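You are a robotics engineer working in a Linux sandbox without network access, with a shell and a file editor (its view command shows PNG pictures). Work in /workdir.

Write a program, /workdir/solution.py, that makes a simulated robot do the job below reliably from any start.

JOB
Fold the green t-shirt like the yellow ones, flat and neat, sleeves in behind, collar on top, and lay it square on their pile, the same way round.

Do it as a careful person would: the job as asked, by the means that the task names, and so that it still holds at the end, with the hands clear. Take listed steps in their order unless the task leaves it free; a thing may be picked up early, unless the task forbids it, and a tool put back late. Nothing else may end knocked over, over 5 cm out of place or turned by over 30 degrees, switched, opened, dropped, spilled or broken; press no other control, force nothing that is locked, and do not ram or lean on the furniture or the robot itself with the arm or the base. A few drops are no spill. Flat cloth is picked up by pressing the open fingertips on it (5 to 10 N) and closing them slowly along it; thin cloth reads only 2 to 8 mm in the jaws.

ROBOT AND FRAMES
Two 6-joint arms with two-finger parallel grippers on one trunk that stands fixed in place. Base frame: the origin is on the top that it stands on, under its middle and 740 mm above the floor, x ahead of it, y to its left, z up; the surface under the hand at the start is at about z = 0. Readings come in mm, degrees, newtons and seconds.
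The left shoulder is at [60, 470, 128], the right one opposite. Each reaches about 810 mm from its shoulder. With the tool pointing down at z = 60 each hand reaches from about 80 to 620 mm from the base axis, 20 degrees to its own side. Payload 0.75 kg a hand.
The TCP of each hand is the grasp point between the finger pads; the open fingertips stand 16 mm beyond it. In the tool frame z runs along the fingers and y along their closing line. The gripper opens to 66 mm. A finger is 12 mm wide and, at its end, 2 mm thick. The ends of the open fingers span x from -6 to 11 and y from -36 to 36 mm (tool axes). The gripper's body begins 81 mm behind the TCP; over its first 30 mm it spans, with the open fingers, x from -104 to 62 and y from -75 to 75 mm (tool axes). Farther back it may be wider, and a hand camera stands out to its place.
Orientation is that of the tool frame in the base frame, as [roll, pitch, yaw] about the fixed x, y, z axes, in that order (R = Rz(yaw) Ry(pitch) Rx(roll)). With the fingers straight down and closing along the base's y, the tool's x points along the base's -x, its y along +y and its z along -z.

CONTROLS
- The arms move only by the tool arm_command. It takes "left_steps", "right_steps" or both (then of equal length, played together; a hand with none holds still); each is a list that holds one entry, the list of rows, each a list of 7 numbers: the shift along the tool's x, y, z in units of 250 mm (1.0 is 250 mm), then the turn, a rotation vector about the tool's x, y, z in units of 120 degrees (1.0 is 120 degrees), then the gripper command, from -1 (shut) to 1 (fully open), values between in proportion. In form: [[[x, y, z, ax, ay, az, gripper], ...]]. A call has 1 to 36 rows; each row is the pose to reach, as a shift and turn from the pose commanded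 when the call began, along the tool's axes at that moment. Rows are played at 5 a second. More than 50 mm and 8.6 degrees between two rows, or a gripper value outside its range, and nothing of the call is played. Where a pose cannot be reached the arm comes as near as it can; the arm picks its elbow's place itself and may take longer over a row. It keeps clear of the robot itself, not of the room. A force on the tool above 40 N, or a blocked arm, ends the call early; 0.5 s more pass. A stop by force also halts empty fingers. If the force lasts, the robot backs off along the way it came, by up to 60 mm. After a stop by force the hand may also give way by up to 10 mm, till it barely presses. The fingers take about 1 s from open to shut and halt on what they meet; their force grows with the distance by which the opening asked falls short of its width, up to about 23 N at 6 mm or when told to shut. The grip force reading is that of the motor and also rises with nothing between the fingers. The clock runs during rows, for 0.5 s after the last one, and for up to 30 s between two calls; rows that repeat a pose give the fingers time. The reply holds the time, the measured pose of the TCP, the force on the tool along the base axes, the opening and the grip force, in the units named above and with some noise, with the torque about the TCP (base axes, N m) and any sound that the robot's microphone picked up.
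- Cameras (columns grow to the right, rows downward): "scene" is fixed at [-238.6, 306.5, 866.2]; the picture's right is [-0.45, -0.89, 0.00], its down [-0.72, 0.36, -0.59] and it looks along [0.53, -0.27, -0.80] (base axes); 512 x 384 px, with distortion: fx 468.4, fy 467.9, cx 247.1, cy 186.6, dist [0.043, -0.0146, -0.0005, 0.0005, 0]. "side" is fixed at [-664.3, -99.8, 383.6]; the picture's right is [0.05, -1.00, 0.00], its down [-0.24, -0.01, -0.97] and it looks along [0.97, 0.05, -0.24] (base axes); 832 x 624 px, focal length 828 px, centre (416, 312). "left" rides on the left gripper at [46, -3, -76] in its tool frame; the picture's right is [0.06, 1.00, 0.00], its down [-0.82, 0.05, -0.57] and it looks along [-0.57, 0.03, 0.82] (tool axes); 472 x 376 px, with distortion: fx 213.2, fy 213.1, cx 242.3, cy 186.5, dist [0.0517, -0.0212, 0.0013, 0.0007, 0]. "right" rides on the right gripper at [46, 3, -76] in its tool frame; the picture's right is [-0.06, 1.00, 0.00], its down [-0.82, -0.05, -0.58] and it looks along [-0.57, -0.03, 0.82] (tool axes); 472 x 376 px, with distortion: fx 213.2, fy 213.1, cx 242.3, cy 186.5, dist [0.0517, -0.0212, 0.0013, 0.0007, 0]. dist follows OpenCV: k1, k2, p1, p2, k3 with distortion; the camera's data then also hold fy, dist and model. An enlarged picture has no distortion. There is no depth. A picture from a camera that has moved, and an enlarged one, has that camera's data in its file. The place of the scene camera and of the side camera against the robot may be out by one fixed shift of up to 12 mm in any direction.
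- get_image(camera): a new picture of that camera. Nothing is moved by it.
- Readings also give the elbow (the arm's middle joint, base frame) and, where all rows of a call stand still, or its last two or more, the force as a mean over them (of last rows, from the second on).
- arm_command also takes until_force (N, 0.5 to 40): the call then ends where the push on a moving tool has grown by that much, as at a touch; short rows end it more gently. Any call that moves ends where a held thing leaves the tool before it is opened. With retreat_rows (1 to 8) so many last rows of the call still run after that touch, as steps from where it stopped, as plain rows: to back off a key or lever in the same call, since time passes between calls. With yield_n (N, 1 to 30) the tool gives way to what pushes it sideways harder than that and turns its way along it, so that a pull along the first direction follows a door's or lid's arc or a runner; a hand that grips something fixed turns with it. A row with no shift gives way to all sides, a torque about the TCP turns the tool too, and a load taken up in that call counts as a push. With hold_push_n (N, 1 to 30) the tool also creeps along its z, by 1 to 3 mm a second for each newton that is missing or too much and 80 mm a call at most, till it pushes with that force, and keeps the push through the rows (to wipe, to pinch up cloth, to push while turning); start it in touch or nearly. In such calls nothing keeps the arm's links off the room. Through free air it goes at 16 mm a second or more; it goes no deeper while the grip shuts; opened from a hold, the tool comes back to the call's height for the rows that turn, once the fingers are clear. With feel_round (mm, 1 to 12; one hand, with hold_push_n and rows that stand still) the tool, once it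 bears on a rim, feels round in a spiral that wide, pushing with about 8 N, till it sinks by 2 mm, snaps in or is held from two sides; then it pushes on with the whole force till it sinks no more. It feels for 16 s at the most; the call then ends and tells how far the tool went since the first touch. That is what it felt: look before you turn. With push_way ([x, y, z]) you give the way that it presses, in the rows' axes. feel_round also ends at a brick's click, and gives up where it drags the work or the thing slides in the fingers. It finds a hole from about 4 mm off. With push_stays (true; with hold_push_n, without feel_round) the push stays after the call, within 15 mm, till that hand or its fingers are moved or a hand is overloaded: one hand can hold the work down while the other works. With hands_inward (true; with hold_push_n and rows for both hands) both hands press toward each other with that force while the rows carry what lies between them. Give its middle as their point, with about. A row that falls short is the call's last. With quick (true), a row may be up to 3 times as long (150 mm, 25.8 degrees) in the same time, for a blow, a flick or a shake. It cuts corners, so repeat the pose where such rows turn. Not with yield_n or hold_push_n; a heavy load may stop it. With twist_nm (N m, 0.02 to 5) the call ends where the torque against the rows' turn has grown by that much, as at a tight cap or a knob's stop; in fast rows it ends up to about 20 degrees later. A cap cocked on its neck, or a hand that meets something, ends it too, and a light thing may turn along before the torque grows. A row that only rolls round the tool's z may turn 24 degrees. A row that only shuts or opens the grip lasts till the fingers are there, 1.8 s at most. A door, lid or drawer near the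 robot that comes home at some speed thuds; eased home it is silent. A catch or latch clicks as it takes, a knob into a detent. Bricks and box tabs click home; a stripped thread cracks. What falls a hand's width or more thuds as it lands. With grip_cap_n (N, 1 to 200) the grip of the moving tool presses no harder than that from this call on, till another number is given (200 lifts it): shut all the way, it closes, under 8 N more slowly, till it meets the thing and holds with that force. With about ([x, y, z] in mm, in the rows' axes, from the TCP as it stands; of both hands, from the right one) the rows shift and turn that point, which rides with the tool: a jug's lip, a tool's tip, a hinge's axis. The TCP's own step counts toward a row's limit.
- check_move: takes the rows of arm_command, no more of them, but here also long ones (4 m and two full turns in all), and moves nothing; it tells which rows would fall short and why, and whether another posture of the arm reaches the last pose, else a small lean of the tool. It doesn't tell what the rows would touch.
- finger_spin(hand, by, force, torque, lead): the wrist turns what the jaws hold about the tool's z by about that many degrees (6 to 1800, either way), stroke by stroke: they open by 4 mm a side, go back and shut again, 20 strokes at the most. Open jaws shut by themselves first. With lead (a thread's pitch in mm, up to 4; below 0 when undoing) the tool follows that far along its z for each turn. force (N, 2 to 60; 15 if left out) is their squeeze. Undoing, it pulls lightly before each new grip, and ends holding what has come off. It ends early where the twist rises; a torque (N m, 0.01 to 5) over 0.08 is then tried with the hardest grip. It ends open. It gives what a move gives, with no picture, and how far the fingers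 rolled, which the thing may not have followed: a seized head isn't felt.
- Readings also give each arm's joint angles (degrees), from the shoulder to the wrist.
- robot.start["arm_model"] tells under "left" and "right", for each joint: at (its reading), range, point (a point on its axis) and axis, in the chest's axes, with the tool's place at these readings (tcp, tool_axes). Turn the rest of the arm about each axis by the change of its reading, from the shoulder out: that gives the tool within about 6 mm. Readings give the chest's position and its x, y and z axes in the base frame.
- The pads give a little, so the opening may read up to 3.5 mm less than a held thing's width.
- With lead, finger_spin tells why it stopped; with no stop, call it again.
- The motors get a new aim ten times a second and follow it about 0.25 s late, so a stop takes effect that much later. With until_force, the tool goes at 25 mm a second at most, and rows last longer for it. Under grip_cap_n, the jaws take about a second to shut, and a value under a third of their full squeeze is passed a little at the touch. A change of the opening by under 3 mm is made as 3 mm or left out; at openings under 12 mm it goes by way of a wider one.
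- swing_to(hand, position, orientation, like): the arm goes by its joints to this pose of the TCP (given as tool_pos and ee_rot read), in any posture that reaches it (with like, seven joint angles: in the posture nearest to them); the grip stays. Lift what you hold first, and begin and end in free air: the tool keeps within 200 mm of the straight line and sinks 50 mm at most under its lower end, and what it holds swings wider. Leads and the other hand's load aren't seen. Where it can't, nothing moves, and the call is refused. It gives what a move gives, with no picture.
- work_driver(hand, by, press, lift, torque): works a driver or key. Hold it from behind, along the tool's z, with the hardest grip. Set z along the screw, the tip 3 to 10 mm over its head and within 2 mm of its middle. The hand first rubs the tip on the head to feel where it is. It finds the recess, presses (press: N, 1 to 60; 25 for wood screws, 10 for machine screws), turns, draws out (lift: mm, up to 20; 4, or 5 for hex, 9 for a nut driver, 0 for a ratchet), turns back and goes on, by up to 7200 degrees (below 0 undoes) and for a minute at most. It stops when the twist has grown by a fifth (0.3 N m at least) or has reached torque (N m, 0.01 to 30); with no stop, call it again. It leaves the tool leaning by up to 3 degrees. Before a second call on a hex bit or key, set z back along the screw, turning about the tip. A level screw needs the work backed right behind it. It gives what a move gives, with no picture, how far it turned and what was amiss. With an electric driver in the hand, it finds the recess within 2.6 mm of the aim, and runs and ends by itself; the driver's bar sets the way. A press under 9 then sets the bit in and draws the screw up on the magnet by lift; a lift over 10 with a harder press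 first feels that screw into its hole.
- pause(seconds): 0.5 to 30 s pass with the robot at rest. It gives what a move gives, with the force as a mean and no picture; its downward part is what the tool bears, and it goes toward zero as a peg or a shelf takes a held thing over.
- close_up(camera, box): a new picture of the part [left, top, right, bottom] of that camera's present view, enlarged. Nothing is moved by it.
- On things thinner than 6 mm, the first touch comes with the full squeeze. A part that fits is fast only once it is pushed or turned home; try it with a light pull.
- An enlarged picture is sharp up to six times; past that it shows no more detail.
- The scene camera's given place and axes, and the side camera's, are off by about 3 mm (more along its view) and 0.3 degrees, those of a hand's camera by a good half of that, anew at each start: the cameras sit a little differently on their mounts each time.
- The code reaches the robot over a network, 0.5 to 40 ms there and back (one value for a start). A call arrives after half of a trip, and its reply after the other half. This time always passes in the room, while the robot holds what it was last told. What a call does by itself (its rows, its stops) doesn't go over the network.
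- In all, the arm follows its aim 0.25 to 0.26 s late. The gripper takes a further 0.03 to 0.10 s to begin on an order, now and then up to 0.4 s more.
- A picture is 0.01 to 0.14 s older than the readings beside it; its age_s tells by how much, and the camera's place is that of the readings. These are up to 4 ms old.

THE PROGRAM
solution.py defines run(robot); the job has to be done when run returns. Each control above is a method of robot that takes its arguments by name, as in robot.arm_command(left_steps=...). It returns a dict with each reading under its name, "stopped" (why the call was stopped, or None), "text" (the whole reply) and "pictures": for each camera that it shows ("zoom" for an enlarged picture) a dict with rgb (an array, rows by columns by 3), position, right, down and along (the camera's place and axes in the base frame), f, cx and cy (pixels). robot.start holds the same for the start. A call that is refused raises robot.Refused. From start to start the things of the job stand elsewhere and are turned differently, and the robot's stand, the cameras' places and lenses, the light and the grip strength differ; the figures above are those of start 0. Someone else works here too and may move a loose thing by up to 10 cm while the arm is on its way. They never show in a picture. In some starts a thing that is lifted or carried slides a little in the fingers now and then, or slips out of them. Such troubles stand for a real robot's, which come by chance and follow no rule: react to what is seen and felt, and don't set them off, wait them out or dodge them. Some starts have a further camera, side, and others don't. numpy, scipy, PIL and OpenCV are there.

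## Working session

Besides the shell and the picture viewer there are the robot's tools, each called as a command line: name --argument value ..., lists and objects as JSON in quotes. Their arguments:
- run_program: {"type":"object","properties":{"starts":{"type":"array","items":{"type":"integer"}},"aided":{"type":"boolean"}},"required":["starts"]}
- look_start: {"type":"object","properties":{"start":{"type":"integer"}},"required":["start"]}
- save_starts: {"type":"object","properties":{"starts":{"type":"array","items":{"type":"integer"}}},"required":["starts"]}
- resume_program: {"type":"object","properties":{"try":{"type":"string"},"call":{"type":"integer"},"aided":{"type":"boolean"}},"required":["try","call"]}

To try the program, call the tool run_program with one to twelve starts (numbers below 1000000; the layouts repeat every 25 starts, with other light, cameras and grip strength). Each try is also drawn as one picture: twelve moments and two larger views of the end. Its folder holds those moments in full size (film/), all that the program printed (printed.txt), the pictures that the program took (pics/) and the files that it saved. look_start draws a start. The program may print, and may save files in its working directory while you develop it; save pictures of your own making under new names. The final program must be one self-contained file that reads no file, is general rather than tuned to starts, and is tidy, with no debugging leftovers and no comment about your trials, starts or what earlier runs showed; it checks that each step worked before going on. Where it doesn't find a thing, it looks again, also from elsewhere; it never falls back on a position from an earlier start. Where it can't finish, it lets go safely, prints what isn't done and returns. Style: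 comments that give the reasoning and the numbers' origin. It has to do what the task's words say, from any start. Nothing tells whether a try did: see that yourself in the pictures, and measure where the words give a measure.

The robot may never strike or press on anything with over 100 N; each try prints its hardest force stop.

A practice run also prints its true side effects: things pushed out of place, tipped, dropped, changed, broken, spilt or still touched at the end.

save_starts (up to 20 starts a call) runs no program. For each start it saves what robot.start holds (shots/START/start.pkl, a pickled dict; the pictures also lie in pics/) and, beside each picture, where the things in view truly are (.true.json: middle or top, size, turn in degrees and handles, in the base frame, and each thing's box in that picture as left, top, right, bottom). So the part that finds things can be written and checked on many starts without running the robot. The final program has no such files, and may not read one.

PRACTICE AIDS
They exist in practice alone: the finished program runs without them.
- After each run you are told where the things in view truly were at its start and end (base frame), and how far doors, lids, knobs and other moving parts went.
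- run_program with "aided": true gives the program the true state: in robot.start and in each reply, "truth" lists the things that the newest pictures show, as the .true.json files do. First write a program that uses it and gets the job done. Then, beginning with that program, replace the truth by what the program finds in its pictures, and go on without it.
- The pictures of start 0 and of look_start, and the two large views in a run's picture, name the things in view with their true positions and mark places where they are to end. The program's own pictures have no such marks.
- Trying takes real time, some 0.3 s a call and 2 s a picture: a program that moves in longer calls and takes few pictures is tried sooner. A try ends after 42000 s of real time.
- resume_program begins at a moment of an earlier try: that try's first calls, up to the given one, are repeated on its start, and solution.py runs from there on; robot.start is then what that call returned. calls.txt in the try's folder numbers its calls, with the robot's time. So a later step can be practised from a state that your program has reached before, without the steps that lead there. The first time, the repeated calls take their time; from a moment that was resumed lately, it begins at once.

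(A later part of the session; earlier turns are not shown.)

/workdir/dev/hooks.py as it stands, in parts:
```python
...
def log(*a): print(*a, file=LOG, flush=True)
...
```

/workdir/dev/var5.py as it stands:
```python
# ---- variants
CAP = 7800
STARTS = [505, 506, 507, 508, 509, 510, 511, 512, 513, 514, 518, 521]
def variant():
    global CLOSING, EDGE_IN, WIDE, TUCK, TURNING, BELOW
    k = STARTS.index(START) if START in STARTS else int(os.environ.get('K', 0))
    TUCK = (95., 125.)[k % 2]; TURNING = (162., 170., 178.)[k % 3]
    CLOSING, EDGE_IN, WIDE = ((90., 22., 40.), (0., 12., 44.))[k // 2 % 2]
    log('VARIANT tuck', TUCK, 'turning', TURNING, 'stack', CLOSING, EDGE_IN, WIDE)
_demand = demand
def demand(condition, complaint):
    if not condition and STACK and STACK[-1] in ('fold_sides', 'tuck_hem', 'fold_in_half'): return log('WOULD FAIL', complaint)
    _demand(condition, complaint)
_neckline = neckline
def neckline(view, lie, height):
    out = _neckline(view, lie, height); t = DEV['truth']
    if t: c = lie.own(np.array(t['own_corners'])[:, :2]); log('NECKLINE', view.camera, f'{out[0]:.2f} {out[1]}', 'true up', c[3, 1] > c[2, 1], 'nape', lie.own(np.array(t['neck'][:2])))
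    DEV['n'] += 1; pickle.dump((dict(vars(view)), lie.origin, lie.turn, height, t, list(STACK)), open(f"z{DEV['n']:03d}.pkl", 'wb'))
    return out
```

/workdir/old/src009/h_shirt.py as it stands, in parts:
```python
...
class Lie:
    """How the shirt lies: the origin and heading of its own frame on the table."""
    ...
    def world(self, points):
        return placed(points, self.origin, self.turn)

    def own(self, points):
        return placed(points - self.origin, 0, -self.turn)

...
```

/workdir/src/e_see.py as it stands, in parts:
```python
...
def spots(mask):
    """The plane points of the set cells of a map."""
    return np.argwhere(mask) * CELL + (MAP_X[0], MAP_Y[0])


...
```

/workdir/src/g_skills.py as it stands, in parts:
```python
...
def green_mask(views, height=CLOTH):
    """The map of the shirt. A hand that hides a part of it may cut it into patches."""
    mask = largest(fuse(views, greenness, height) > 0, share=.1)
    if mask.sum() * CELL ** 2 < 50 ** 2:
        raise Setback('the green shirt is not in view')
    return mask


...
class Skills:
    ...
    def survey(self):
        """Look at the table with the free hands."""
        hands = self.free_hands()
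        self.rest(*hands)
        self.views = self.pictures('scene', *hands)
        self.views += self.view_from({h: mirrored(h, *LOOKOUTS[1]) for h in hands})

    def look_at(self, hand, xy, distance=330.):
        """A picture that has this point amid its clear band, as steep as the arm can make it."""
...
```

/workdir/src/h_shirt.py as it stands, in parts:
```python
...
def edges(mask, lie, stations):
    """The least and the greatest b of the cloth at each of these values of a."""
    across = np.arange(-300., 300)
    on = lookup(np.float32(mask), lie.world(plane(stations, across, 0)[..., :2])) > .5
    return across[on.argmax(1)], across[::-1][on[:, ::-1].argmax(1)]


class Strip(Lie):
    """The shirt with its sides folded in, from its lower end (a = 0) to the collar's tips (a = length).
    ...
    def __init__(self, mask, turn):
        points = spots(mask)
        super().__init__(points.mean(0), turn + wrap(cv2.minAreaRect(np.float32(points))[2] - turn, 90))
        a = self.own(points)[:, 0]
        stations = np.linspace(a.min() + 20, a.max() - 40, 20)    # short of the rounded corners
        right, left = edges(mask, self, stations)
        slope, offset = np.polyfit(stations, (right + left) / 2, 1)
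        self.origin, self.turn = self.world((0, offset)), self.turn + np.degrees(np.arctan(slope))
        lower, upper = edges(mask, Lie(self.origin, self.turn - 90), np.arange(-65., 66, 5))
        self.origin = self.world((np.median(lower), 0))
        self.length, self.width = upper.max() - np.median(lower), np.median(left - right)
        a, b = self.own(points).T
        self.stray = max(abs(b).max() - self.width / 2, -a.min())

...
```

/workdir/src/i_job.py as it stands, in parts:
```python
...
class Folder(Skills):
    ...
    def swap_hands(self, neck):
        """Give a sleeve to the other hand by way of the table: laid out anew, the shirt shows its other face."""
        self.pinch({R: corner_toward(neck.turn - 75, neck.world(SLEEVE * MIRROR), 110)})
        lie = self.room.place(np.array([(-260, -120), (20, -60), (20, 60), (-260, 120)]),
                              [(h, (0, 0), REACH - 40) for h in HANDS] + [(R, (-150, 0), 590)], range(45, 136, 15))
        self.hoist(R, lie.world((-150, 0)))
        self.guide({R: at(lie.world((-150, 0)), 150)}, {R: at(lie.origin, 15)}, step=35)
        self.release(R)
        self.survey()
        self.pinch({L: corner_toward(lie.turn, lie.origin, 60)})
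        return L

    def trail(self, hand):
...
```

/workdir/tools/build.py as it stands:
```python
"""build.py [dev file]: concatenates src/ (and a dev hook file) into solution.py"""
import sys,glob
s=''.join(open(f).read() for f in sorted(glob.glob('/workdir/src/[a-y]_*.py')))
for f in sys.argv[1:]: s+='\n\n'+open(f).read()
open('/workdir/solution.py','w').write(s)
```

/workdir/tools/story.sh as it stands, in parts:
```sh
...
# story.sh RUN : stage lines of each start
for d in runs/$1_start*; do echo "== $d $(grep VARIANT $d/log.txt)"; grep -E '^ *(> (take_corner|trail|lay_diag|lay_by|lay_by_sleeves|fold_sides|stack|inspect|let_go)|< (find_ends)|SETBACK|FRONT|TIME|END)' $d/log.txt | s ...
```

View /workdir/view/t.jpg

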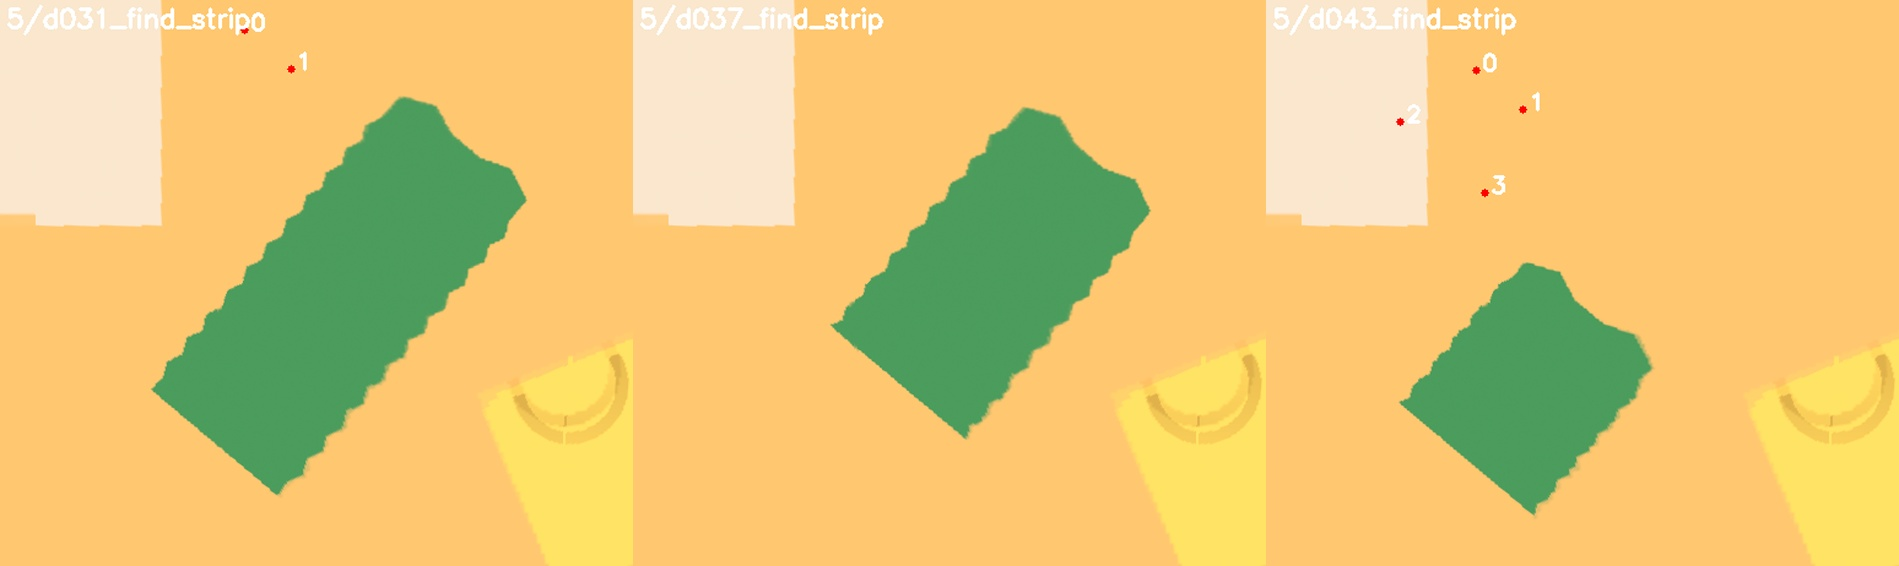

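```bash
cd /workdir && python3 - <<'EOF'
p='src/h_shirt.py'; s=open(p).read()
a=s.index("        a = self.own(points)[:, 0]\n"); b=s.index("        a, b = self.own(points).T")
s=s[:a]+'''        across = np.arange(-65., 66, 5)
        for _ in range(2):
            lower, upper = edges(mask, Lie(self.origin, self.turn - 90), across)
            stations = np.arange(np.median(lower) + 15, upper.max() - 40, 5)    # short of the round corners
            right, left = edges(mask, self, stations)
            # One regression for the slant of both sides and of the lower end.
            run = np.r_[np.tile(stations - stations.mean(), 2), across]
            slope = run @ np.r_[right, left, lower] / (run @ run)
            self.origin = self.world((stations.mean(), np.median(right + left) / 2))
            self.turn += np.degrees(np.arctan(slope))
        self.origin = self.world((np.median(lower) - stations.mean(), 0))
        self.length, self.width = upper.max() - np.median(lower), np.median(left - right)
'''+s[b:]
open(p,'w').write(s)
p='src/i_job.py'; s=open(p).read()
s=s.replace('''        self.survey()
        return Strip(green_mask(self.views, height), turn)
''','''        self.survey()
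        self.views += self.look_at(L, spots(green_mask(self.views, height)).mean(0), 380)
        return Strip(green_mask(self.views, height), turn)
''')
open(p,'w').write(s)
EOF
python3 tools/build.py dev/hooks.py dev/var5.py; cat > /tmp/kin.sh <<'EOF'
#!/bin/bash
s=$1; K=$2 KIN=1 python3 /workdir/tools/sim.py $s $3 > /tmp/kin_$s.txt 2>&1
f=/tmp/sim/$3_start$s/log.txt
echo "$s K$2 $(grep -c Traceback /tmp/kin_$s.txt) $(grep -E '< find_strip' $f | sed 's/.*Strip//' | tr '\n' ' ') $(grep -E 'SETBACK|WOULD' $f | sed 's/^ *//' | cut -c1-70 | tr '\n' '|') $(grep -c '> inspect' $f)"
EOF
chmod +x /tmp/kin.sh; time (for s in $(seq 0 15); do echo "$s $((s%2)) $((s/2%2))"; done | xargs -P2 -L1 /tmp/kin.sh)
```

```text
1 K1 0 ([103. 257.],-50.3,L431 W178 stray7) ([178. 168.],-50.4,L302 W175 stray10) ([128. 223.],-48.7,L206 W175 stray13)   1
0 K0 0 ([ 87. 195.],-39.9,L429 W177 stray8) ([151. 145.],-40.7,L336 W176 stray9) ([ 74. 207.],-39.0,L206 W175 stray8)   1
3 K1 0 ([ 91. 196.],-40.2,L426 W180 stray6) ([179. 123.],-40.8,L300 W177 stray7) ([120. 169.],-38.5,L210 W176 stray10)   1
2 K0 0 ([ 92. 193.],-40.6,L425 W179 stray10) ([159. 142.],-41.7,L329 W177 stray16) ([ 78. 210.],-41.8,L206 W175 stray10)   1
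4 K0 0 ([ 86. 198.],-40.3,L432 W180 stray7) ([158. 142.],-41.3,L330 W176 stray13) ([ 73. 207.],-39.0,L209 W175 stray16)  WOULD FAIL the halves do not lie on each other| 1
5 K1 0 ([102. 247.],-50.9,L427 W177 stray8) ([175. 157.],-50.8,L297 W176 stray8) ([125. 216.],-50.7,L205 W175 stray10)   1
7 K1 0 ([ 95. 247.],-49.7,L430 W177 stray7) ([169. 162.],-50.3,L291 W176 stray9) ([121. 216.],-48.7,L207 W174 stray7)  WOULD FAIL the halves do not lie on each other| 1
6 K0 0 ([ 86. 198.],-40.2,L432 W179 stray7) ([149. 150.],-41.3,L341 W178 stray8) ([ 71. 206.],-37.9,L211 W174 stray13)   1
8 K0 0 ([116. 217.],-45.8,L425 W177 stray8) ([176. 158.],-46.2,L330 W176 stray10) ([100. 231.],-45.6,L207 W175 stray12)   1
9 K1 0 ([ 98. 251.],-49.7,L425 W178 stray11) ([173. 164.],-50.0,L299 W175 stray19) ([123. 224.],-50.1,L205 W175 stray12)  WOULD FAIL the halves do not lie on each other| 1
10 K0 0 ([148. 257.],-50.2,L431 W178 stray7) ([205. 191.],-50.6,L332 W174 stray11) ([135. 269.],-49.0,L210 W175 stray13)   1
11 K1 0 ([110. 268.],-50.8,L424 W177 stray8) ([183. 180.],-51.0,L299 W175 stray8) ([130. 238.],-49.1,L208 W175 stray12)   1
13 K1 0 ([116. 258.],-50.4,L424 W180 stray9) ([192. 169.],-51.4,L292 W178 stray11) ([140. 232.],-51.5,L218 W175 stray11)   1
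12 K0 0 ([ 94. 194.],-40.7,L424 W178 stray11) ([158. 141.],-41.1,L328 W176 stray8) ([ 79. 209.],-42.2,L205 W175 stray10)   1
Still running in the background as job /tmp/bash_jobs.1000/87f915476899 (pid 11054).
```

```bash
cd /workdir && (for s in $(seq 16 24); do echo "$s $((s%2)) $((s/2%2))"; done | xargs -P2 -L1 /tmp/kin.sh)
```

```text
17 K1 0 ([ 95. 225.],-44.8,L430 W178 stray6) ([176. 147.],-45.5,L305 W176 stray7) ([123. 195.],-43.3,L208 W175 stray8)   1
16 K0 0 ([ 87. 196.],-40.1,L430 W177 stray8) ([149. 147.],-40.8,L339 W176 stray9) ([ 77. 208.],-40.8,L204 W175 stray10)  WOULD FAIL the halves do not lie on each other| 1
18 K0 0 ([ 87. 197.],-40.2,L431 W180 stray8) ([158. 141.],-41.1,L329 W176 stray14) ([ 76. 208.],-40.6,L206 W175 stray15)  WOULD FAIL the halves do not lie on each other| 1
19 K1 0 ([101. 261.],-50.1,L420 W180 stray4) ([176. 174.],-50.2,L289 W182 stray5) ([123. 231.],-48.6,L210 W179 stray7)   1
20 K0 0 ([ 87. 198.],-40.3,L431 W178 stray7) ([150. 148.],-41.2,L338 W176 stray9) ([ 72. 206.],-38.0,L208 W174 stray12)   1
21 K1 0 ([109. 262.],-50.8,L426 W177 stray8) ([182. 173.],-50.9,L300 W176 stray7) ([130. 231.],-49.1,L208 W175 stray10)  WOULD FAIL the halves do not lie on each other| 1
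23 K1 0 ([ 88. 196.],-40.2,L429 W180 stray8) ([182. 123.],-41.7,L299 W177 stray14) ([122. 171.],-41.5,L205 W175 stray10)  WOULD FAIL the halves do not lie on each other| 1
22 K0 0 ([ 95. 198.],-40.5,L430 W179 stray8) ([165. 141.],-40.9,L327 W176 stray12) ([ 83. 208.],-40.7,L207 W174 stray16)  WOULD FAIL the halves do not lie on each other| 1
24 K0 0 ([154. 255.],-50.9,L426 W177 stray7) ([209. 190.],-51.7,L328 W176 stray7) ([138. 269.],-50.6,L207 W174 stray9)   1
```

```bash
cd /workdir && tail -6 /tmp/bash_jobs.1000/87f915476899/stdout; (BACK=1 /tmp/kin.sh 5 2 0 & BACK=1 /tmp/kin.sh 10 3 0; wait); grep -E "^ *(> |SETBACK|WOULD)" /tmp/sim/0_start5/log.txt | grep -vE "guide|release|nip|pinch|carry" | cut -c1-60 | tr -s ' ' | tr '\n' ';'; grep -A12 "> stack" /tmp/sim/0_start10/log.txt | cut -c1-200 | head -5;  grep -E "> guide" /tmp/sim/0_start10/log.txt | tail -4 | cut -c1-300
```

```text
10 K0 0 ([148. 257.],-50.2,L431 W178 stray7) ([205. 191.],-50.6,L332 W174 stray11) ([135. 269.],-49.0,L210 W175 stray13)   1
11 K1 0 ([110. 268.],-50.8,L424 W177 stray8) ([183. 180.],-51.0,L299 W175 stray8) ([130. 238.],-49.1,L208 W175 stray12)   1
13 K1 0 ([116. 258.],-50.4,L424 W180 stray9) ([192. 169.],-51.4,L292 W178 stray11) ([140. 232.],-51.5,L218 W175 stray11)   1
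12 K0 0 ([ 94. 194.],-40.7,L424 W178 stray11) ([158. 141.],-41.1,L328 W176 stray8) ([ 79. 209.],-42.2,L205 W175 stray10)   1
14 K0 0 ([ 93. 202.],-40.6,L425 W180 stray8) ([158. 149.],-41.2,L328 W177 stray7) ([ 78. 217.],-41.4,L204 W175 stray11)   1
15 K1 0 ([104. 253.],-49.9,L426 W179 stray10) ([180. 164.],-50.0,L298 W176 stray13) ([130. 223.],-49.8,L206 W175 stray10)  WOULD FAIL the halves do not lie on each other| 1
10 K3 0 ([110. 287.],-50.0,L430 W178 stray8) ([186. 198.],-50.7,L290 W177 stray11) ([135. 253.],-48.2,L212 W175 stray13)   1
5 K2 0 ([ 94. 195.],-40.9,L424 W178 stray8) ([159. 141.],-41.2,L328 W176 stray8) ([ 80. 209.],-42.0,L205 W175 stray10)   1
> get_bearings () t=0 real=2;> spread () t=19 real=17; > find_ends (None) t=19 real=17; > take_corner (()) t=22 real=19; > take_far_corners (left) t=33 real=23; > trail (left) t=33 real=23; > hoist (left,[329. -17.]) t=33 real=23; > lay_doubled () t=49 real=26; > lay (493.7,-405,0,340,((10,250),(-230,170),(-330,130)); > find_ends (None) t=58 real=28; > lay_by_sleeves (Lie([ 643. -185.],142.7,m0.9)) t=63 real; > lay_doubled () t=72 real=32; > lay (493.7,-405,0,340,((10,250),(-230,170),(-330,130; > find_ends (None) t=81 real=35; > lay_by_hem (Lie([242. -55.],0.2,m1.3)) t=88 real=37; > lay_flat ([ 14. 142.],30) t=95 real=40; > lay (300.6,460.0,14.0,416.0,((435,60),(385,170),(250; > find_ends (Lie([105. 88.],-10.0,m0.0)) t=105 real=43; > swap_hands (Lie([105. 86.],-9.9,m0.7)) t=110 real=44; > hoist (right,[ 369. -101.]) t=116 real=47; > take_far_corners (left) t=137 real=51; > trail (left) t=137 real=51; > hoist (left,[329. -17.]) t=137 real=51; > lay_doubled () t=154 real=53; > lay (493.7,-405,0,340,((10,250),(-230,170),(-330,130)); > find_ends (None) t=164 real=56; > lay_by_hem (Lie([242. -55.],0.2,m1.3)) t=168 real=58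; > lay_flat ([ 14. 142.],30) t=174 real=61; > lay (300.6,460.0,14.0,416.0,((435,60),(385,170),(250; > find_ends (Lie([105. 88.],-10.0,m0.0)) t=185 real=64;> fold_sides (Lie([105. 88.],-10.2,m1.1),Lie([105. 86.],-9; > find_strip (-40,10.0) t=209 real=72;> fold_in_half (Strip([ 94. 195.],-40.9,L424 W178 stray8)) t; > tuck_hem (Strip([ 94. 195.],-40.9,L424 W178 stray8)) t=2; > take_edges (Strip([ 94. 195.],-40.9,L424 W178 stray8),; > find_strip (-40.4,15.0) t=230 real=78; > take_edges (Strip([159. 141.],-41.2,L328 W176 stray8),29; > find_strip (-41.5,20.0) t=256 real=84;> stack (Strip([ 80. 209.],-42.0,L205 W175 stray10)) t=264 r; > look_at_pile () t=264 real=87; > take_edges (Strip([ 80. 209.],-42.0,L205 W175 stray10),1;> inspect () t=290 real=93; > look_at_pile () t=296 real=94;> stack (Strip([135. 253.],-48.2,L212 W175 stray13)) t=266 real=87
  > look_at_pile () t=266 real=87
    #250 t=268.1 rows 7 real 0 r [ 170. -206.  318.] w 66 g 0 Fz 0 
    #252 t=269.6 rows 5 real 0 r [ 208. -114.  318.] w 66 g 0 Fz 0 
    #254 t=271.7 rows 8 real 0 r [ 380. -300.  346.] w 66 g 0 Fz 0 
  > guide ({left:[224. 272. 158.],right:[108. 180. 158.]},{left:[302. 173.  55.],right:[186.  81.  55.]},{left:[316. 156.  24.],right:[200.  64.  24.]}) t=253 real=83
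  > guide ({left:[212. 290. 167.],right:[ 86. 184. 167.]},{left:[206. 298. 236.],right:[ 79. 191. 236.]}) t=279 real=91
    > guide ({left:[199. 265. 236.],right:[ 85. 146. 236.]},{left:[181. 179. 236.],right:[100.  35. 236.]},{left:[150.  51. 236.],right:[ 125. -112.  236.]},{left:[123. -67. 236.],right:[ 149. -230.  236.]}) t=282 real=91
  > guide ({left:[ 64. -76. 221.],right:[  89. -239.  221.]},{left:[241. -48.  84.],right:[ 266. -211.   84.]},{left:[245. -48.  61.],right:[ 270. -211.   61.]}) t=285 real=92
```

```bash
cd /workdir && mkdir -p old/015 && cp -r src dev solution.py old/015/
```

```text
(no output)
```

run_program --starts '[505,506,507,508,509,510,511,512,513,514,518,521]' --aided true

```text
start 505: the program ran to its end; ended at 282 s after 240 calls; force stops 0; side effects: school tee is still touched; picture: runs/015_start505/film.png
truly, at the start (base frame, mm): green t-shirt middle [165.0, 165.0, 22.0], its own corners (two of the hem, then the upper outer ends) [[184.0, 112.0, 3.0], [160.0, 169.0, 2.0], [230.0, 191.0, 1.0], [47.0, 132.0, 2.0]], the middle of its top edge [135.0, 214.0, 2.0], 22% lying open; shallow washing basket middle [450.0, 420.0, 35.0], turned -90.0 degrees; folded yellow t-shirt middle [78.0, -233.0, 31.0], turned -68.0 degrees; folded yellow t-shirt middle [75.0, -231.0, 10.0], turned -70.0 degrees
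truly, at the end (base frame, mm): green t-shirt middle [121.0, 125.0, 18.0], its own corners (two of the hem, then the upper outer ends) [[209.0, 147.0, 1.0], [131.0, 62.0, 1.0], [37.0, 35.0, 17.0], [134.0, 256.0, 5.0]], the middle of its top edge [180.0, 78.0, 6.0], 25% lying open; shallow washing basket middle [450.0, 420.0, 35.0], turned -90.0 degrees; folded yellow t-shirt middle [78.0, -238.0, 31.0], turned -68.0 degrees
Setback: the way of a hand is not free
Setback: a corner of the shirt is not where it should be
Setback: a corner of the shirt is not where it should be

start 506: the program ran to its end; ended at 311 s after 267 calls; force stops 0; side effects: school tee is still touched; picture: runs/015_start506/film.png
truly, at the start (base frame, mm): green t-shirt middle [141.0, 182.0, 22.0], its own corners (two of the hem, then the upper outer ends) [[167.0, 133.0, 3.0], [135.0, 186.0, 2.0], [202.0, 218.0, 1.0], [28.0, 133.0, 2.0]], the middle of its top edge [104.0, 226.0, 2.0], 22% lying open; shallow washing basket middle [500.0, 470.0, 35.0], turned -90.0 degrees; folded yellow t-shirt middle [111.0, -215.0, 31.0], turned -67.0 degrees; folded yellow t-shirt middle [108.0, -213.0, 10.0], turned -70.0 degrees
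truly, at the end (base frame, mm): green t-shirt middle [92.0, -165.0, 39.0], its own corners (two of the hem, then the upper outer ends) [[92.0, 34.0, 10.0], [244.0, -83.0, 2.0], [95.0, -359.0, 41.0], [11.0, -114.0, 11.0]], the middle of its top edge [141.0, -192.0, 58.0], 43% lying open; folded yellow t-shirt middle [111.0, -215.0, 31.0], turned -67.0 degrees; shallow washing basket middle [500.0, 470.0, 35.0], turned -90.0 degrees; folded yellow t-shirt middle [108.0, -213.0, 10.0], turned -70.0 degrees

start 507: the program ran to its end; ended at 362 s after 313 calls; force stops 0; side effects: school tee is still touched; picture: runs/015_start507/film.png
truly, at the start (base frame, mm): green t-shirt middle [94.0, 193.0, 22.0], its own corners (two of the hem, then the upper outer ends) [[110.0, 140.0, 3.0], [89.0, 198.0, 2.0], [160.0, 217.0, 1.0], [-26.0, 166.0, 2.0]], the middle of its top edge [66.0, 244.0, 2.0], 22% lying open; shallow washing basket middle [450.0, 520.0, 35.0], turned -90.0 degrees; folded yellow t-shirt middle [105.0, -251.0, 31.0], turned -107.0 degrees; folded yellow t-shirt middle [103.0, -247.0, 10.0], turned -110.0 degrees
truly, at the end (base frame, mm): green t-shirt middle [78.0, -176.0, 40.0], its own corners (two of the hem, then the upper outer ends) [[129.0, -6.0, 3.0], [143.0, -90.0, 7.0], [-8.0, -301.0, 43.0], [78.0, -64.0, 37.0]], the middle of its top edge [155.0, -284.0, 44.0], 38% lying open; folded yellow t-shirt middle [105.0, -251.0, 31.0], turned -107.0 degrees; folded yellow t-shirt middle [103.0, -247.0, 10.0], turned -110.0 degrees; shallow washing basket middle [450.0, 520.0, 35.0], turned -90.0 degrees
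Setback: a hand fell short of its aim

start 508: the program ran to its end; ended at 287 s after 249 calls; force stops 0; side effects: none; picture: runs/015_start508/film.png
truly, at the start (base frame, mm): green t-shirt middle [147.0, 140.0, 22.0], its own corners (two of the hem, then the upper outer ends) [[150.0, 84.0, 3.0], [143.0, 146.0, 2.0], [217.0, 147.0, 1.0], [24.0, 141.0, 2.0]], the middle of its top edge [131.0, 195.0, 2.0], 22% lying open; shallow washing basket middle [500.0, 470.0, 35.0], turned -90.0 degrees; folded yellow t-shirt middle [144.0, -177.0, 31.0], turned -99.0 degrees; folded yellow t-shirt middle [143.0, -179.0, 10.0], turned -102.0 degrees
truly, at the end (base frame, mm): green t-shirt middle [118.0, -165.0, 55.0], its own corners (two of the hem, then the upper outer ends) [[223.0, -96.0, 42.0], [187.0, -257.0, 49.0], [38.0, -263.0, 1.0], [96.0, -36.0, 20.0]], the middle of its top edge [208.0, -209.0, 52.0], 31% lying open; folded yellow t-shirt middle [144.0, -177.0, 31.0], turned -99.0 degrees; shallow washing basket middle [500.0, 470.0, 35.0], turned -90.0 degrees; folded yellow t-shirt middle [143.0, -179.0, 10.0], turned -102.0 degrees

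start 509: the program ran to its end; ended at 267 s after 231 calls; force stops 0; side effects: none; picture: runs/015_start509/film.png
truly, at the start (base frame, mm): green t-shirt middle [164.0, 206.0, 22.0], its own corners (two of the hem, then the upper outer ends) [[165.0, 150.0, 3.0], [160.0, 212.0, 2.0], [234.0, 211.0, 1.0], [41.0, 211.0, 2.0]], the middle of its top edge [150.0, 262.0, 2.0], 22% lying open; shallow washing basket middle [450.0, 520.0, 35.0], turned -90.0 degrees; folded yellow t-shirt middle [166.0, -239.0, 31.0], turned -94.0 degrees; folded yellow t-shirt middle [164.0, -239.0, 10.0], turned -97.0 degrees
truly, at the end (base frame, mm): green t-shirt middle [484.0, 13.0, 7.0], its own corners (two of the hem, then the upper outer ends) [[552.0, 290.0, 13.0], [341.0, 78.0, 20.0], [522.0, -212.0, 12.0], [335.0, 65.0, 23.0]], the middle of its top edge [445.0, -139.0, 2.0], 53% lying open; folded yellow t-shirt middle [166.0, -239.0, 31.0], turned -94.0 degrees; shallow washing basket middle [450.0, 520.0, 35.0], turned -90.0 degrees; folded yellow t-shirt middle [164.0, -239.0, 10.0], turned -97.0 degrees
Setback: a corner of the shirt is not where it should be
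Setback: a corner of the shirt is not where it should be
Setback: a corner of the shirt is not where it should be

start 510: the program ran to its end; ended at 387 s after 323 calls; force stops 0; side effects: school tee is still touched; picture: runs/015_start510/film.png
truly, at the start (base frame, mm): green t-shirt middle [134.0, 182.0, 22.0], its own corners (two of the hem, then the upper outer ends) [[175.0, 145.0, 3.0], [127.0, 183.0, 2.0], [177.0, 237.0, 1.0], [47.0, 95.0, 2.0]], the middle of its top edge [83.0, 209.0, 2.0], 21% lying open; shallow washing basket middle [500.0, 470.0, 35.0], turned -90.0 degrees; folded yellow t-shirt middle [197.0, -137.0, 31.0], turned -81.0 degrees; folded yellow t-shirt middle [197.0, -128.0, 10.0], turned -84.0 degrees
truly, at the end (base frame, mm): green t-shirt middle [515.0, 8.0, 5.0], its own corners (two of the hem, then the upper outer ends) [[308.0, 141.0, 3.0], [314.0, -145.0, 10.0], [615.0, -242.0, 8.0], [617.0, 265.0, 12.0]], the middle of its top edge [532.0, 14.0, 11.0], 72% lying open; shallow washing basket middle [500.0, 470.0, 35.0], turned -90.0 degrees
Setback: the cloth could not be pinched

start 511: the program ran to its end; ended at 327 s after 267 calls; force stops 0; side effects: school tee is still touched; picture: runs/015_start511/film.png
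truly, at the start (base frame, mm): green t-shirt middle [219.0, 147.0, 22.0], its own corners (two of the hem, then the upper outer ends) [[229.0, 93.0, 3.0], [215.0, 153.0, 2.0], [287.0, 164.0, 1.0], [97.0, 133.0, 2.0]], the middle of its top edge [197.0, 200.0, 2.0], 22% lying open; shallow washing basket middle [500.0, 420.0, 35.0], turned -90.0 degrees; folded yellow t-shirt middle [153.0, -191.0, 31.0], turned -72.0 degrees; folded yellow t-shirt middle [152.0, -184.0, 10.0], turned -75.0 degrees
truly, at the end (base frame, mm): green t-shirt middle [121.0, -141.0, 37.0], its own corners (two of the hem, then the upper outer ends) [[135.0, 50.0, 7.0], [174.0, -66.0, 18.0], [139.0, -318.0, 1.0], [41.0, -27.0, 7.0]], the middle of its top edge [210.0, -163.0, 43.0], 35% lying open; shallow washing basket middle [500.0, 420.0, 35.0], turned -90.0 degrees; folded yellow t-shirt middle [153.0, -191.0, 31.0], turned -72.0 degrees; folded yellow t-shirt middle [152.0, -184.0, 10.0], turned -75.0 degrees

start 512: the program ran to its end; ended at 293 s after 249 calls; force stops 0; side effects: none; picture: runs/015_start512/film.png
truly, at the start (base frame, mm): green t-shirt middle [195.0, 180.0, 22.0], its own corners (two of the hem, then the upper outer ends) [[223.0, 132.0, 3.0], [189.0, 183.0, 2.0], [253.0, 219.0, 1.0], [85.0, 124.0, 2.0]], the middle of its top edge [155.0, 222.0, 2.0], 22% lying open; shallow washing basket middle [500.0, 470.0, 35.0], turned -90.0 degrees; folded yellow t-shirt middle [179.0, -202.0, 31.0], turned -105.0 degrees; folded yellow t-shirt middle [177.0, -199.0, 10.0], turned -108.0 degrees
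truly, at the end (base frame, mm): green t-shirt middle [139.0, -180.0, 55.0], its own corners (two of the hem, then the upper outer ends) [[259.0, -132.0, 38.0], [141.0, -78.0, 24.0], [113.0, -255.0, 46.0], [135.0, -61.0, 29.0]], the middle of its top edge [261.0, -221.0, 43.0], 32% lying open; folded yellow t-shirt middle [173.0, -206.0, 31.0], turned -105.0 degrees; folded yellow t-shirt middle [177.0, -199.0, 10.0], turned -108.0 degrees; shallow washing basket middle [500.0, 470.0, 35.0], turned -90.0 degrees

start 513: the program ran to its end; ended at 136 s after 125 calls; force stops 3, the hardest at 52 N; side effects: none; picture: runs/015_start513/film.png
truly, at the start (base frame, mm): green t-shirt middle [221.0, 47.0, 22.0], its own corners (two of the hem, then the upper outer ends) [[238.0, -6.0, 3.0], [216.0, 52.0, 2.0], [287.0, 71.0, 1.0], [102.0, 19.0, 2.0]], the middle of its top edge [193.0, 97.0, 2.0], 22% lying open; shallow washing basket middle [500.0, 370.0, 35.0], turned -90.0 degrees; folded yellow t-shirt middle [196.0, -228.0, 31.0], turned -75.0 degrees; folded yellow t-shirt middle [195.0, -219.0, 10.0], turned -77.0 degrees
truly, at the end (base frame, mm): green t-shirt middle [351.0, 111.0, 6.0], its own corners (two of the hem, then the upper outer ends) [[262.0, 37.0, 10.0], [490.0, -37.0, 2.0], [293.0, -97.0, 1.0], [278.0, 380.0, 12.0]], the middle of its top edge [200.0, 145.0, 2.0], 59% lying open; shallow washing basket middle [500.0, 370.0, 35.0], turned -90.0 degrees; folded yellow t-shirt middle [196.0, -228.0, 31.0], turned -75.0 degrees; folded yellow t-shirt middle [195.0, -219.0, 10.0], turned -77.0 degrees
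Setback: stopped in row 2 (left hand): the force on the tool passed its limit at 49 N (the readings are from after the stop); the commanded pose is now the measured one
Setback: stopped in row 2 (left hand): the force on the tool passed its limit at 52 N (the readings are from after the stop); the commanded pose is now the measured one
Setback: stopped in row 2 (left hand): the force on the tool passed its limit at 52 N (the readings are from after the stop); the commanded pose is now the measured one

start 514: the program ran to its end; ended at 284 s after 249 calls; force stops 0; side effects: none; picture: runs/015_start514/film.png
truly, at the start (base frame, mm): green t-shirt middle [124.0, 218.0, 22.0], its own corners (two of the hem, then the upper outer ends) [[154.0, 171.0, 3.0], [118.0, 221.0, 2.0], [181.0, 259.0, 1.0], [16.0, 159.0, 2.0]], the middle of its top edge [83.0, 259.0, 2.0], 22% lying open; folded yellow t-shirt middle [205.0, -200.0, 31.0], turned -90.0 degrees; folded yellow t-shirt middle [204.0, -198.0, 10.0], turned -93.0 degrees; shallow washing basket middle [500.0, 470.0, 35.0], turned -90.0 degrees
truly, at the end (base frame, mm): green t-shirt middle [153.0, -133.0, 40.0], its own corners (two of the hem, then the upper outer ends) [[187.0, 20.0, 7.0], [220.0, -1.0, 8.0], [97.0, -297.0, 44.0], [162.0, -61.0, 42.0]], the middle of its top edge [187.0, -215.0, 43.0], 33% lying open; folded yellow t-shirt middle [185.0, -219.0, 31.0], turned -89.0 degrees; folded yellow t-shirt middle [196.0, -204.0, 10.0], turned -92.0 degrees; shallow washing basket middle [500.0, 470.0, 35.0], turned -90.0 degrees

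start 518: the program ran to its end; ended at 392 s after 340 calls; force stops 0; side effects: school tee is still touched; picture: runs/015_start518/film.png
truly, at the start (base frame, mm): green t-shirt middle [205.0, 216.0, 22.0], its own corners (two of the hem, then the upper outer ends) [[233.0, 168.0, 3.0], [199.0, 219.0, 2.0], [263.0, 255.0, 1.0], [95.0, 161.0, 2.0]], the middle of its top edge [165.0, 258.0, 2.0], 22% lying open; folded yellow t-shirt middle [206.0, -258.0, 31.0], turned -96.0 degrees; shallow washing basket middle [500.0, 470.0, 35.0], turned -90.0 degrees; folded yellow t-shirt middle [204.0, -260.0, 10.0], turned -99.0 degrees
truly, at the end (base frame, mm): green t-shirt middle [167.0, -250.0, 50.0], its own corners (two of the hem, then the upper outer ends) [[291.0, -192.0, 53.0], [219.0, -374.0, 11.0], [128.0, -380.0, 10.0], [160.0, -103.0, 1.0]], the middle of its top edge [266.0, -287.0, 43.0], 33% lying open; folded yellow t-shirt middle [206.0, -258.0, 31.0], turned -96.0 degrees; folded yellow t-shirt middle [204.0, -260.0, 10.0], turned -99.0 degrees; shallow washing basket middle [500.0, 470.0, 35.0], turned -90.0 degrees

start 521: the program ran to its end; ended at 292 s after 249 calls; force stops 0; side effects: none; picture: runs/015_start521/film.png
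truly, at the start (base frame, mm): green t-shirt middle [83.0, 192.0, 22.0], its own corners (two of the hem, then the upper outer ends) [[116.0, 147.0, 3.0], [76.0, 195.0, 2.0], [137.0, 236.0, 1.0], [-21.0, 125.0, 2.0]], the middle of its top edge [39.0, 230.0, 2.0], 22% lying open; shallow washing basket middle [450.0, 470.0, 35.0], turned -90.0 degrees; folded yellow t-shirt middle [116.0, -195.0, 31.0], turned -88.0 degrees; folded yellow t-shirt middle [114.0, -191.0, 10.0], turned -91.0 degrees
truly, at the end (base frame, mm): green t-shirt middle [91.0, -149.0, 42.0], its own corners (two of the hem, then the upper outer ends) [[77.0, 59.0, 14.0], [163.0, -63.0, 2.0], [29.0, -293.0, 1.0], [103.0, -42.0, 22.0]], the middle of its top edge [183.0, -231.0, 43.0], 37% lying open; shallow washing basket middle [450.0, 470.0, 35.0], turned -90.0 degrees; folded yellow t-shirt middle [116.0, -195.0, 31.0], turned -88.0 degrees; folded yellow t-shirt middle [114.0, -191.0, 10.0], turned -91.0 degrees
```

```bash
cd /workdir; for d in runs/015_*; do echo "== $d $(grep VARIANT $d/log.txt)"; grep -E "^ *(< find_ends|< find_strip|< find_collar|> lay_by|> lay_doubled|> take_corner|> swap|> fold_sides|> stack|> inspect|SETBACK|WOULD|END|TIME)" $d/log.txt | sed -E 's/^ *//; s/Lie\(\[[^]]*\],([-0-9]+)\.[0-9],/(\1 /g; s/> ([a-z_]*) \(.*\) t=/\1 t=/; s/< find_ends/ends/; s/< find_strip Strip\(\[[^]]*\],/S(/; s/None/-/g' | cut -c1-70 | tr '\n' '|'; echo; done
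```

```text
== runs/015_start505 VARIANT tuck 95.0 turning 162.0 stack 90.0 22.0 40.0
ends (-,-)|take_corner t=44 real=246|lay_doubled t=106 real=2227|ends ((-23 m2.0),-)|lay_by_hem t=126 real=2664|ends ((-8 m2.2),(-5 m3.2))|< find_collar -4|fold_sides t=155 real=3121|S(-38.8,L433 W183 stray596)|WOULD FAIL the sides did not fold in straight|< find_collar -2|S(-30.1,L334 W202 stray598)|S(-41.8,L599 W599 stray253)|WOULD FAIL the halves do not lie on each other|stack t=252 real=5215|SETBACK the way of a hand is not free|ends (-,(-177 m4.5))|lay_by_sleeves t=275 real=5948|SETBACK a corner of the shirt is not where it should be|ends (-,(-177 m4.5))|lay_by_sleeves t=279 real=6081|SETBACK a corner of the shirt is not where it should be|END 281.8 6152.098613500595 {'name': 'green t-shirt', 'centre': [121.0|
== runs/015_start506 VARIANT tuck 125.0 turning 170.0 stack 90.0 22.0 40.0
ends (-,-)|take_corner t=45 real=249|lay_doubled t=105 real=2308|ends ((0 m2.5),-)|lay_by_hem t=121 real=2605|ends ((-34 m2.0),(-35 m2.4))|< find_collar -16|fold_sides t=167 real=3648|S(-51.4,L434 W195 stray5)|< find_collar -8|S(-50.0,L310 W189 stray10)|S(-47.5,L187 W269 stray18)|WOULD FAIL the halves do not lie on each other|stack t=263 real=5607|inspect t=299 real=6348|END 311.4 6663.670816421509 {'name': 'green t-shirt', 'centre': [92.0,|
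== runs/015_start507 VARIANT tuck 95.0 turning 178.0 stack 0.0 12.0 44.0
ends (-,-)|take_corner t=44 real=246|lay_doubled t=133 real=3035|ends (-,-)|take_corner t=148 real=3392|lay_doubled t=182 real=4077|ends ((5 m2.5),-)|lay_by_hem t=197 real=4433|ends ((-44 m1.6),(-42 m2.4))|< find_collar -10|fold_sides t=230 real=5198|S(-39.4,L433 W202 stray7)|< find_collar -18|S(-40.1,L343 W201 stray11)|S(-35.0,L158 W277 stray21)|WOULD FAIL the halves do not lie on each other|stack t=321 real=6788|SETBACK a hand fell short of its aim|ends (-,-)|take_corner t=355 real=7633|TIME UP|END 361.3 7823.425400495529 {'name': 'green t-shirt', 'centre': [78.0,|
== runs/015_start508 VARIANT tuck 125.0 turning 162.0 stack 0.0 12.0 44.0
ends (-,-)|take_corner t=46 real=255|lay_doubled t=107 real=2374|ends ((7 m2.7),-)|lay_by_hem t=123 real=2739|ends ((-23 m1.3),(-20 m3.6))|< find_collar -6|fold_sides t=152 real=3183|S(-50.9,L432 W184 stray5)|< find_collar -6|S(-49.0,L300 W178 stray17)|S(-40.4,L175 W244 stray14)|WOULD FAIL the halves do not lie on each other|stack t=247 real=5179|inspect t=275 real=5972|END 286.8 6035.985772609711 {'name': 'green t-shirt', 'centre': [118.0|
== runs/015_start509 VARIANT tuck 95.0 turning 170.0 stack 90.0 22.0 40.0
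ends (-,-)|take_corner t=43 real=236|lay_doubled t=82 real=1287|ends (-,(145 m1.9))|lay_by_sleeves t=100 real=1677|lay_doubled t=112 real=1848|ends ((3 m3.1),-)|lay_by_hem t=130 real=2238|ends (-,(-44 m3.3))|lay_by_shoulders t=159 real=2749|ends (-,(-33 m1.9))|take_corner t=207 real=3803|lay_doubled t=241 real=4493|ends (-,(-128 m2.8))|lay_by_sleeves t=256 real=4825|SETBACK a corner of the shirt is not where it should be|ends (-,(-129 m2.8))|lay_by_sleeves t=260 real=4846|SETBACK a corner of the shirt is not where it should be|ends (-,(-129 m2.8))|lay_by_sleeves t=264 real=4869|SETBACK a corner of the shirt is not where it should be|END 267.2 4882.87849855423 {'name': 'green t-shirt', 'centre': [484.0,|
== runs/015_start510 VARIANT tuck 125.0 turning 178.0 stack 90.0 22.0 40.0
ends (-,-)|take_corner t=44 real=247|lay_doubled t=79 real=1436|ends (-,(131 m2.4))|lay_by_sleeves t=95 real=1878|lay_doubled t=108 real=2075|ends ((-1 m2.3),-)|lay_by_hem t=128 real=2460|ends ((-18 m2.8),(-19 m1.0))|< find_collar -16|fold_sides t=156 real=2983|S(-51.4,L430 W193 stray7)|< find_collar 0|S(-51.0,L292 W188 stray13)|SETBACK the cloth could not be pinched|ends (-,-)|take_corner t=288 real=6115|lay_doubled t=348 real=7171|ends (-,(138 m2.4))|lay_by_sleeves t=364 real=7436|lay_doubled t=377 real=7589|TIME UP|END 386.6 7820.166428089142 {'name': 'green t-shirt', 'centre': [515.0|
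== runs/015_start511 VARIANT tuck 95.0 turning 162.0 stack 0.0 12.0 44.0
ends (-,-)|take_corner t=44 real=251|lay_doubled t=85 real=1622|ends (-,(143 m3.2))|lay_by_sleeves t=101 real=1934|lay_doubled t=118 real=2260|ends ((-6 m2.3),-)|lay_by_hem t=136 real=2572|ends ((-22 m1.5),(-19 m1.5))|< find_collar -10|fold_sides t=189 real=3817|S(-38.9,L432 W201 stray10)|< find_collar -20|WOULD FAIL the collar is not in the middle|S(-38.3,L336 W197 stray17)|S(-34.8,L162 W299 stray16)|WOULD FAIL the halves do not lie on each other|stack t=288 real=6044|inspect t=315 real=6745|END 326.6 7021.551447153091 {'name': 'green t-shirt', 'centre': [121.0|
== runs/015_start512 VARIANT tuck 125.0 turning 170.0 stack 0.0 12.0 44.0
ends (-,-)|take_corner t=45 real=256|lay_doubled t=80 real=1318|ends (-,(143 m2.6))|lay_by_sleeves t=97 real=1728|lay_doubled t=110 real=1921|ends ((-4 m1.3),-)|lay_by_hem t=129 real=2313|ends ((-13 m1.4),(-17 m2.4))|< find_collar -14|fold_sides t=157 real=2826|S(-50.3,L434 W198 stray4)|< find_collar -14|S(-49.9,L295 W197 stray13)|S(-55.5,L184 W248 stray12)|WOULD FAIL the halves do not lie on each other|stack t=252 real=4632|inspect t=282 real=5605|END 292.6 5650.210326433182 {'name': 'green t-shirt', 'centre': [139.0|
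== runs/015_start513 VARIANT tuck 95.0 turning 178.0 stack 90.0 22.0 40.0
ends (-,-)|take_corner t=43 real=244|lay_doubled t=78 real=1394|ends (-,(179 m4.0))|lay_by_sleeves t=94 real=1806|SETBACK stopped in row 2 (left hand): the force on the tool passed its|ends (-,(180 m3.9))|lay_by_sleeves t=109 real=1986|SETBACK stopped in row 2 (left hand): the force on the tool passed its|ends (-,(180 m3.8))|lay_by_sleeves t=123 real=2162|SETBACK stopped in row 2 (left hand): the force on the tool passed its|END 135.9 2306.959334373474 {'name': 'green t-shirt', 'centre': [351.0|
== runs/015_start514 VARIANT tuck 125.0 turning 162.0 stack 90.0 22.0 40.0
ends (-,-)|take_corner t=43 real=241|lay_doubled t=101 real=2232|ends ((-8 m1.3),-)|lay_by_hem t=118 real=2584|ends ((-23 m2.5),(-25 m2.2))|< find_collar 0|fold_sides t=146 real=3063|S(-50.8,L427 W170 stray8)|< find_collar -2|S(-51.3,L302 W172 stray8)|S(-43.6,L162 W214 stray14)|WOULD FAIL the halves do not lie on each other|stack t=243 real=5164|inspect t=272 real=5916|END 284.1 5978.999606370926 {'name': 'green t-shirt', 'centre': [153.0|
== runs/015_start518 VARIANT tuck 95.0 turning 170.0 stack 0.0 12.0 44.0
ends (-,-)|take_corner t=44 real=240|lay_doubled t=105 real=2126|ends (-,(-159 m2.5))|lay_by_sleeves t=123 real=2459|lay_doubled t=133 real=2606|ends (-,-)|take_corner t=148 real=2941|lay_doubled t=184 real=3680|ends (-,(-150 m3.9))|lay_by_sleeves t=200 real=4044|lay_doubled t=212 real=4204|ends ((-2 m1.9),-)|lay_by_hem t=231 real=4530|ends ((-16 m4.8),(-17 m1.8))|< find_collar -18|fold_sides t=259 real=5113|S(-39.8,L430 W204 stray3)|< find_collar -18|S(-37.6,L325 W204 stray20)|S(-35.0,L156 W277 stray16)|WOULD FAIL the halves do not lie on each other|stack t=353 real=6815|inspect t=381 real=7569|END 391.8 7822.069845914841 {'name':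 'green t-shirt', 'centre': [167.0|
== runs/015_start521 VARIANT tuck 125.0 turning 178.0 stack 0.0 12.0 44.0
ends (-,-)|take_corner t=44 real=239|lay_doubled t=80 real=1466|ends (-,(138 m2.6))|lay_by_sleeves t=98 real=1853|lay_doubled t=111 real=2048|ends ((6 m2.7),-)|lay_by_hem t=130 real=2459|ends ((-13 m1.9),(-14 m2.2))|< find_collar -14|fold_sides t=158 real=2940|S(-51.2,L438 W197 stray7)|< find_collar -24|WOULD FAIL the collar is not in the middle|S(-49.8,L306 W193 stray23)|S(-46.9,L173 W255 stray15)|WOULD FAIL the halves do not lie on each other|stack t=251 real=4702|inspect t=280 real=5472|END 291.9 5519.417215824127 {'name': 'green t-shirt', 'centre': [91.0,|
```

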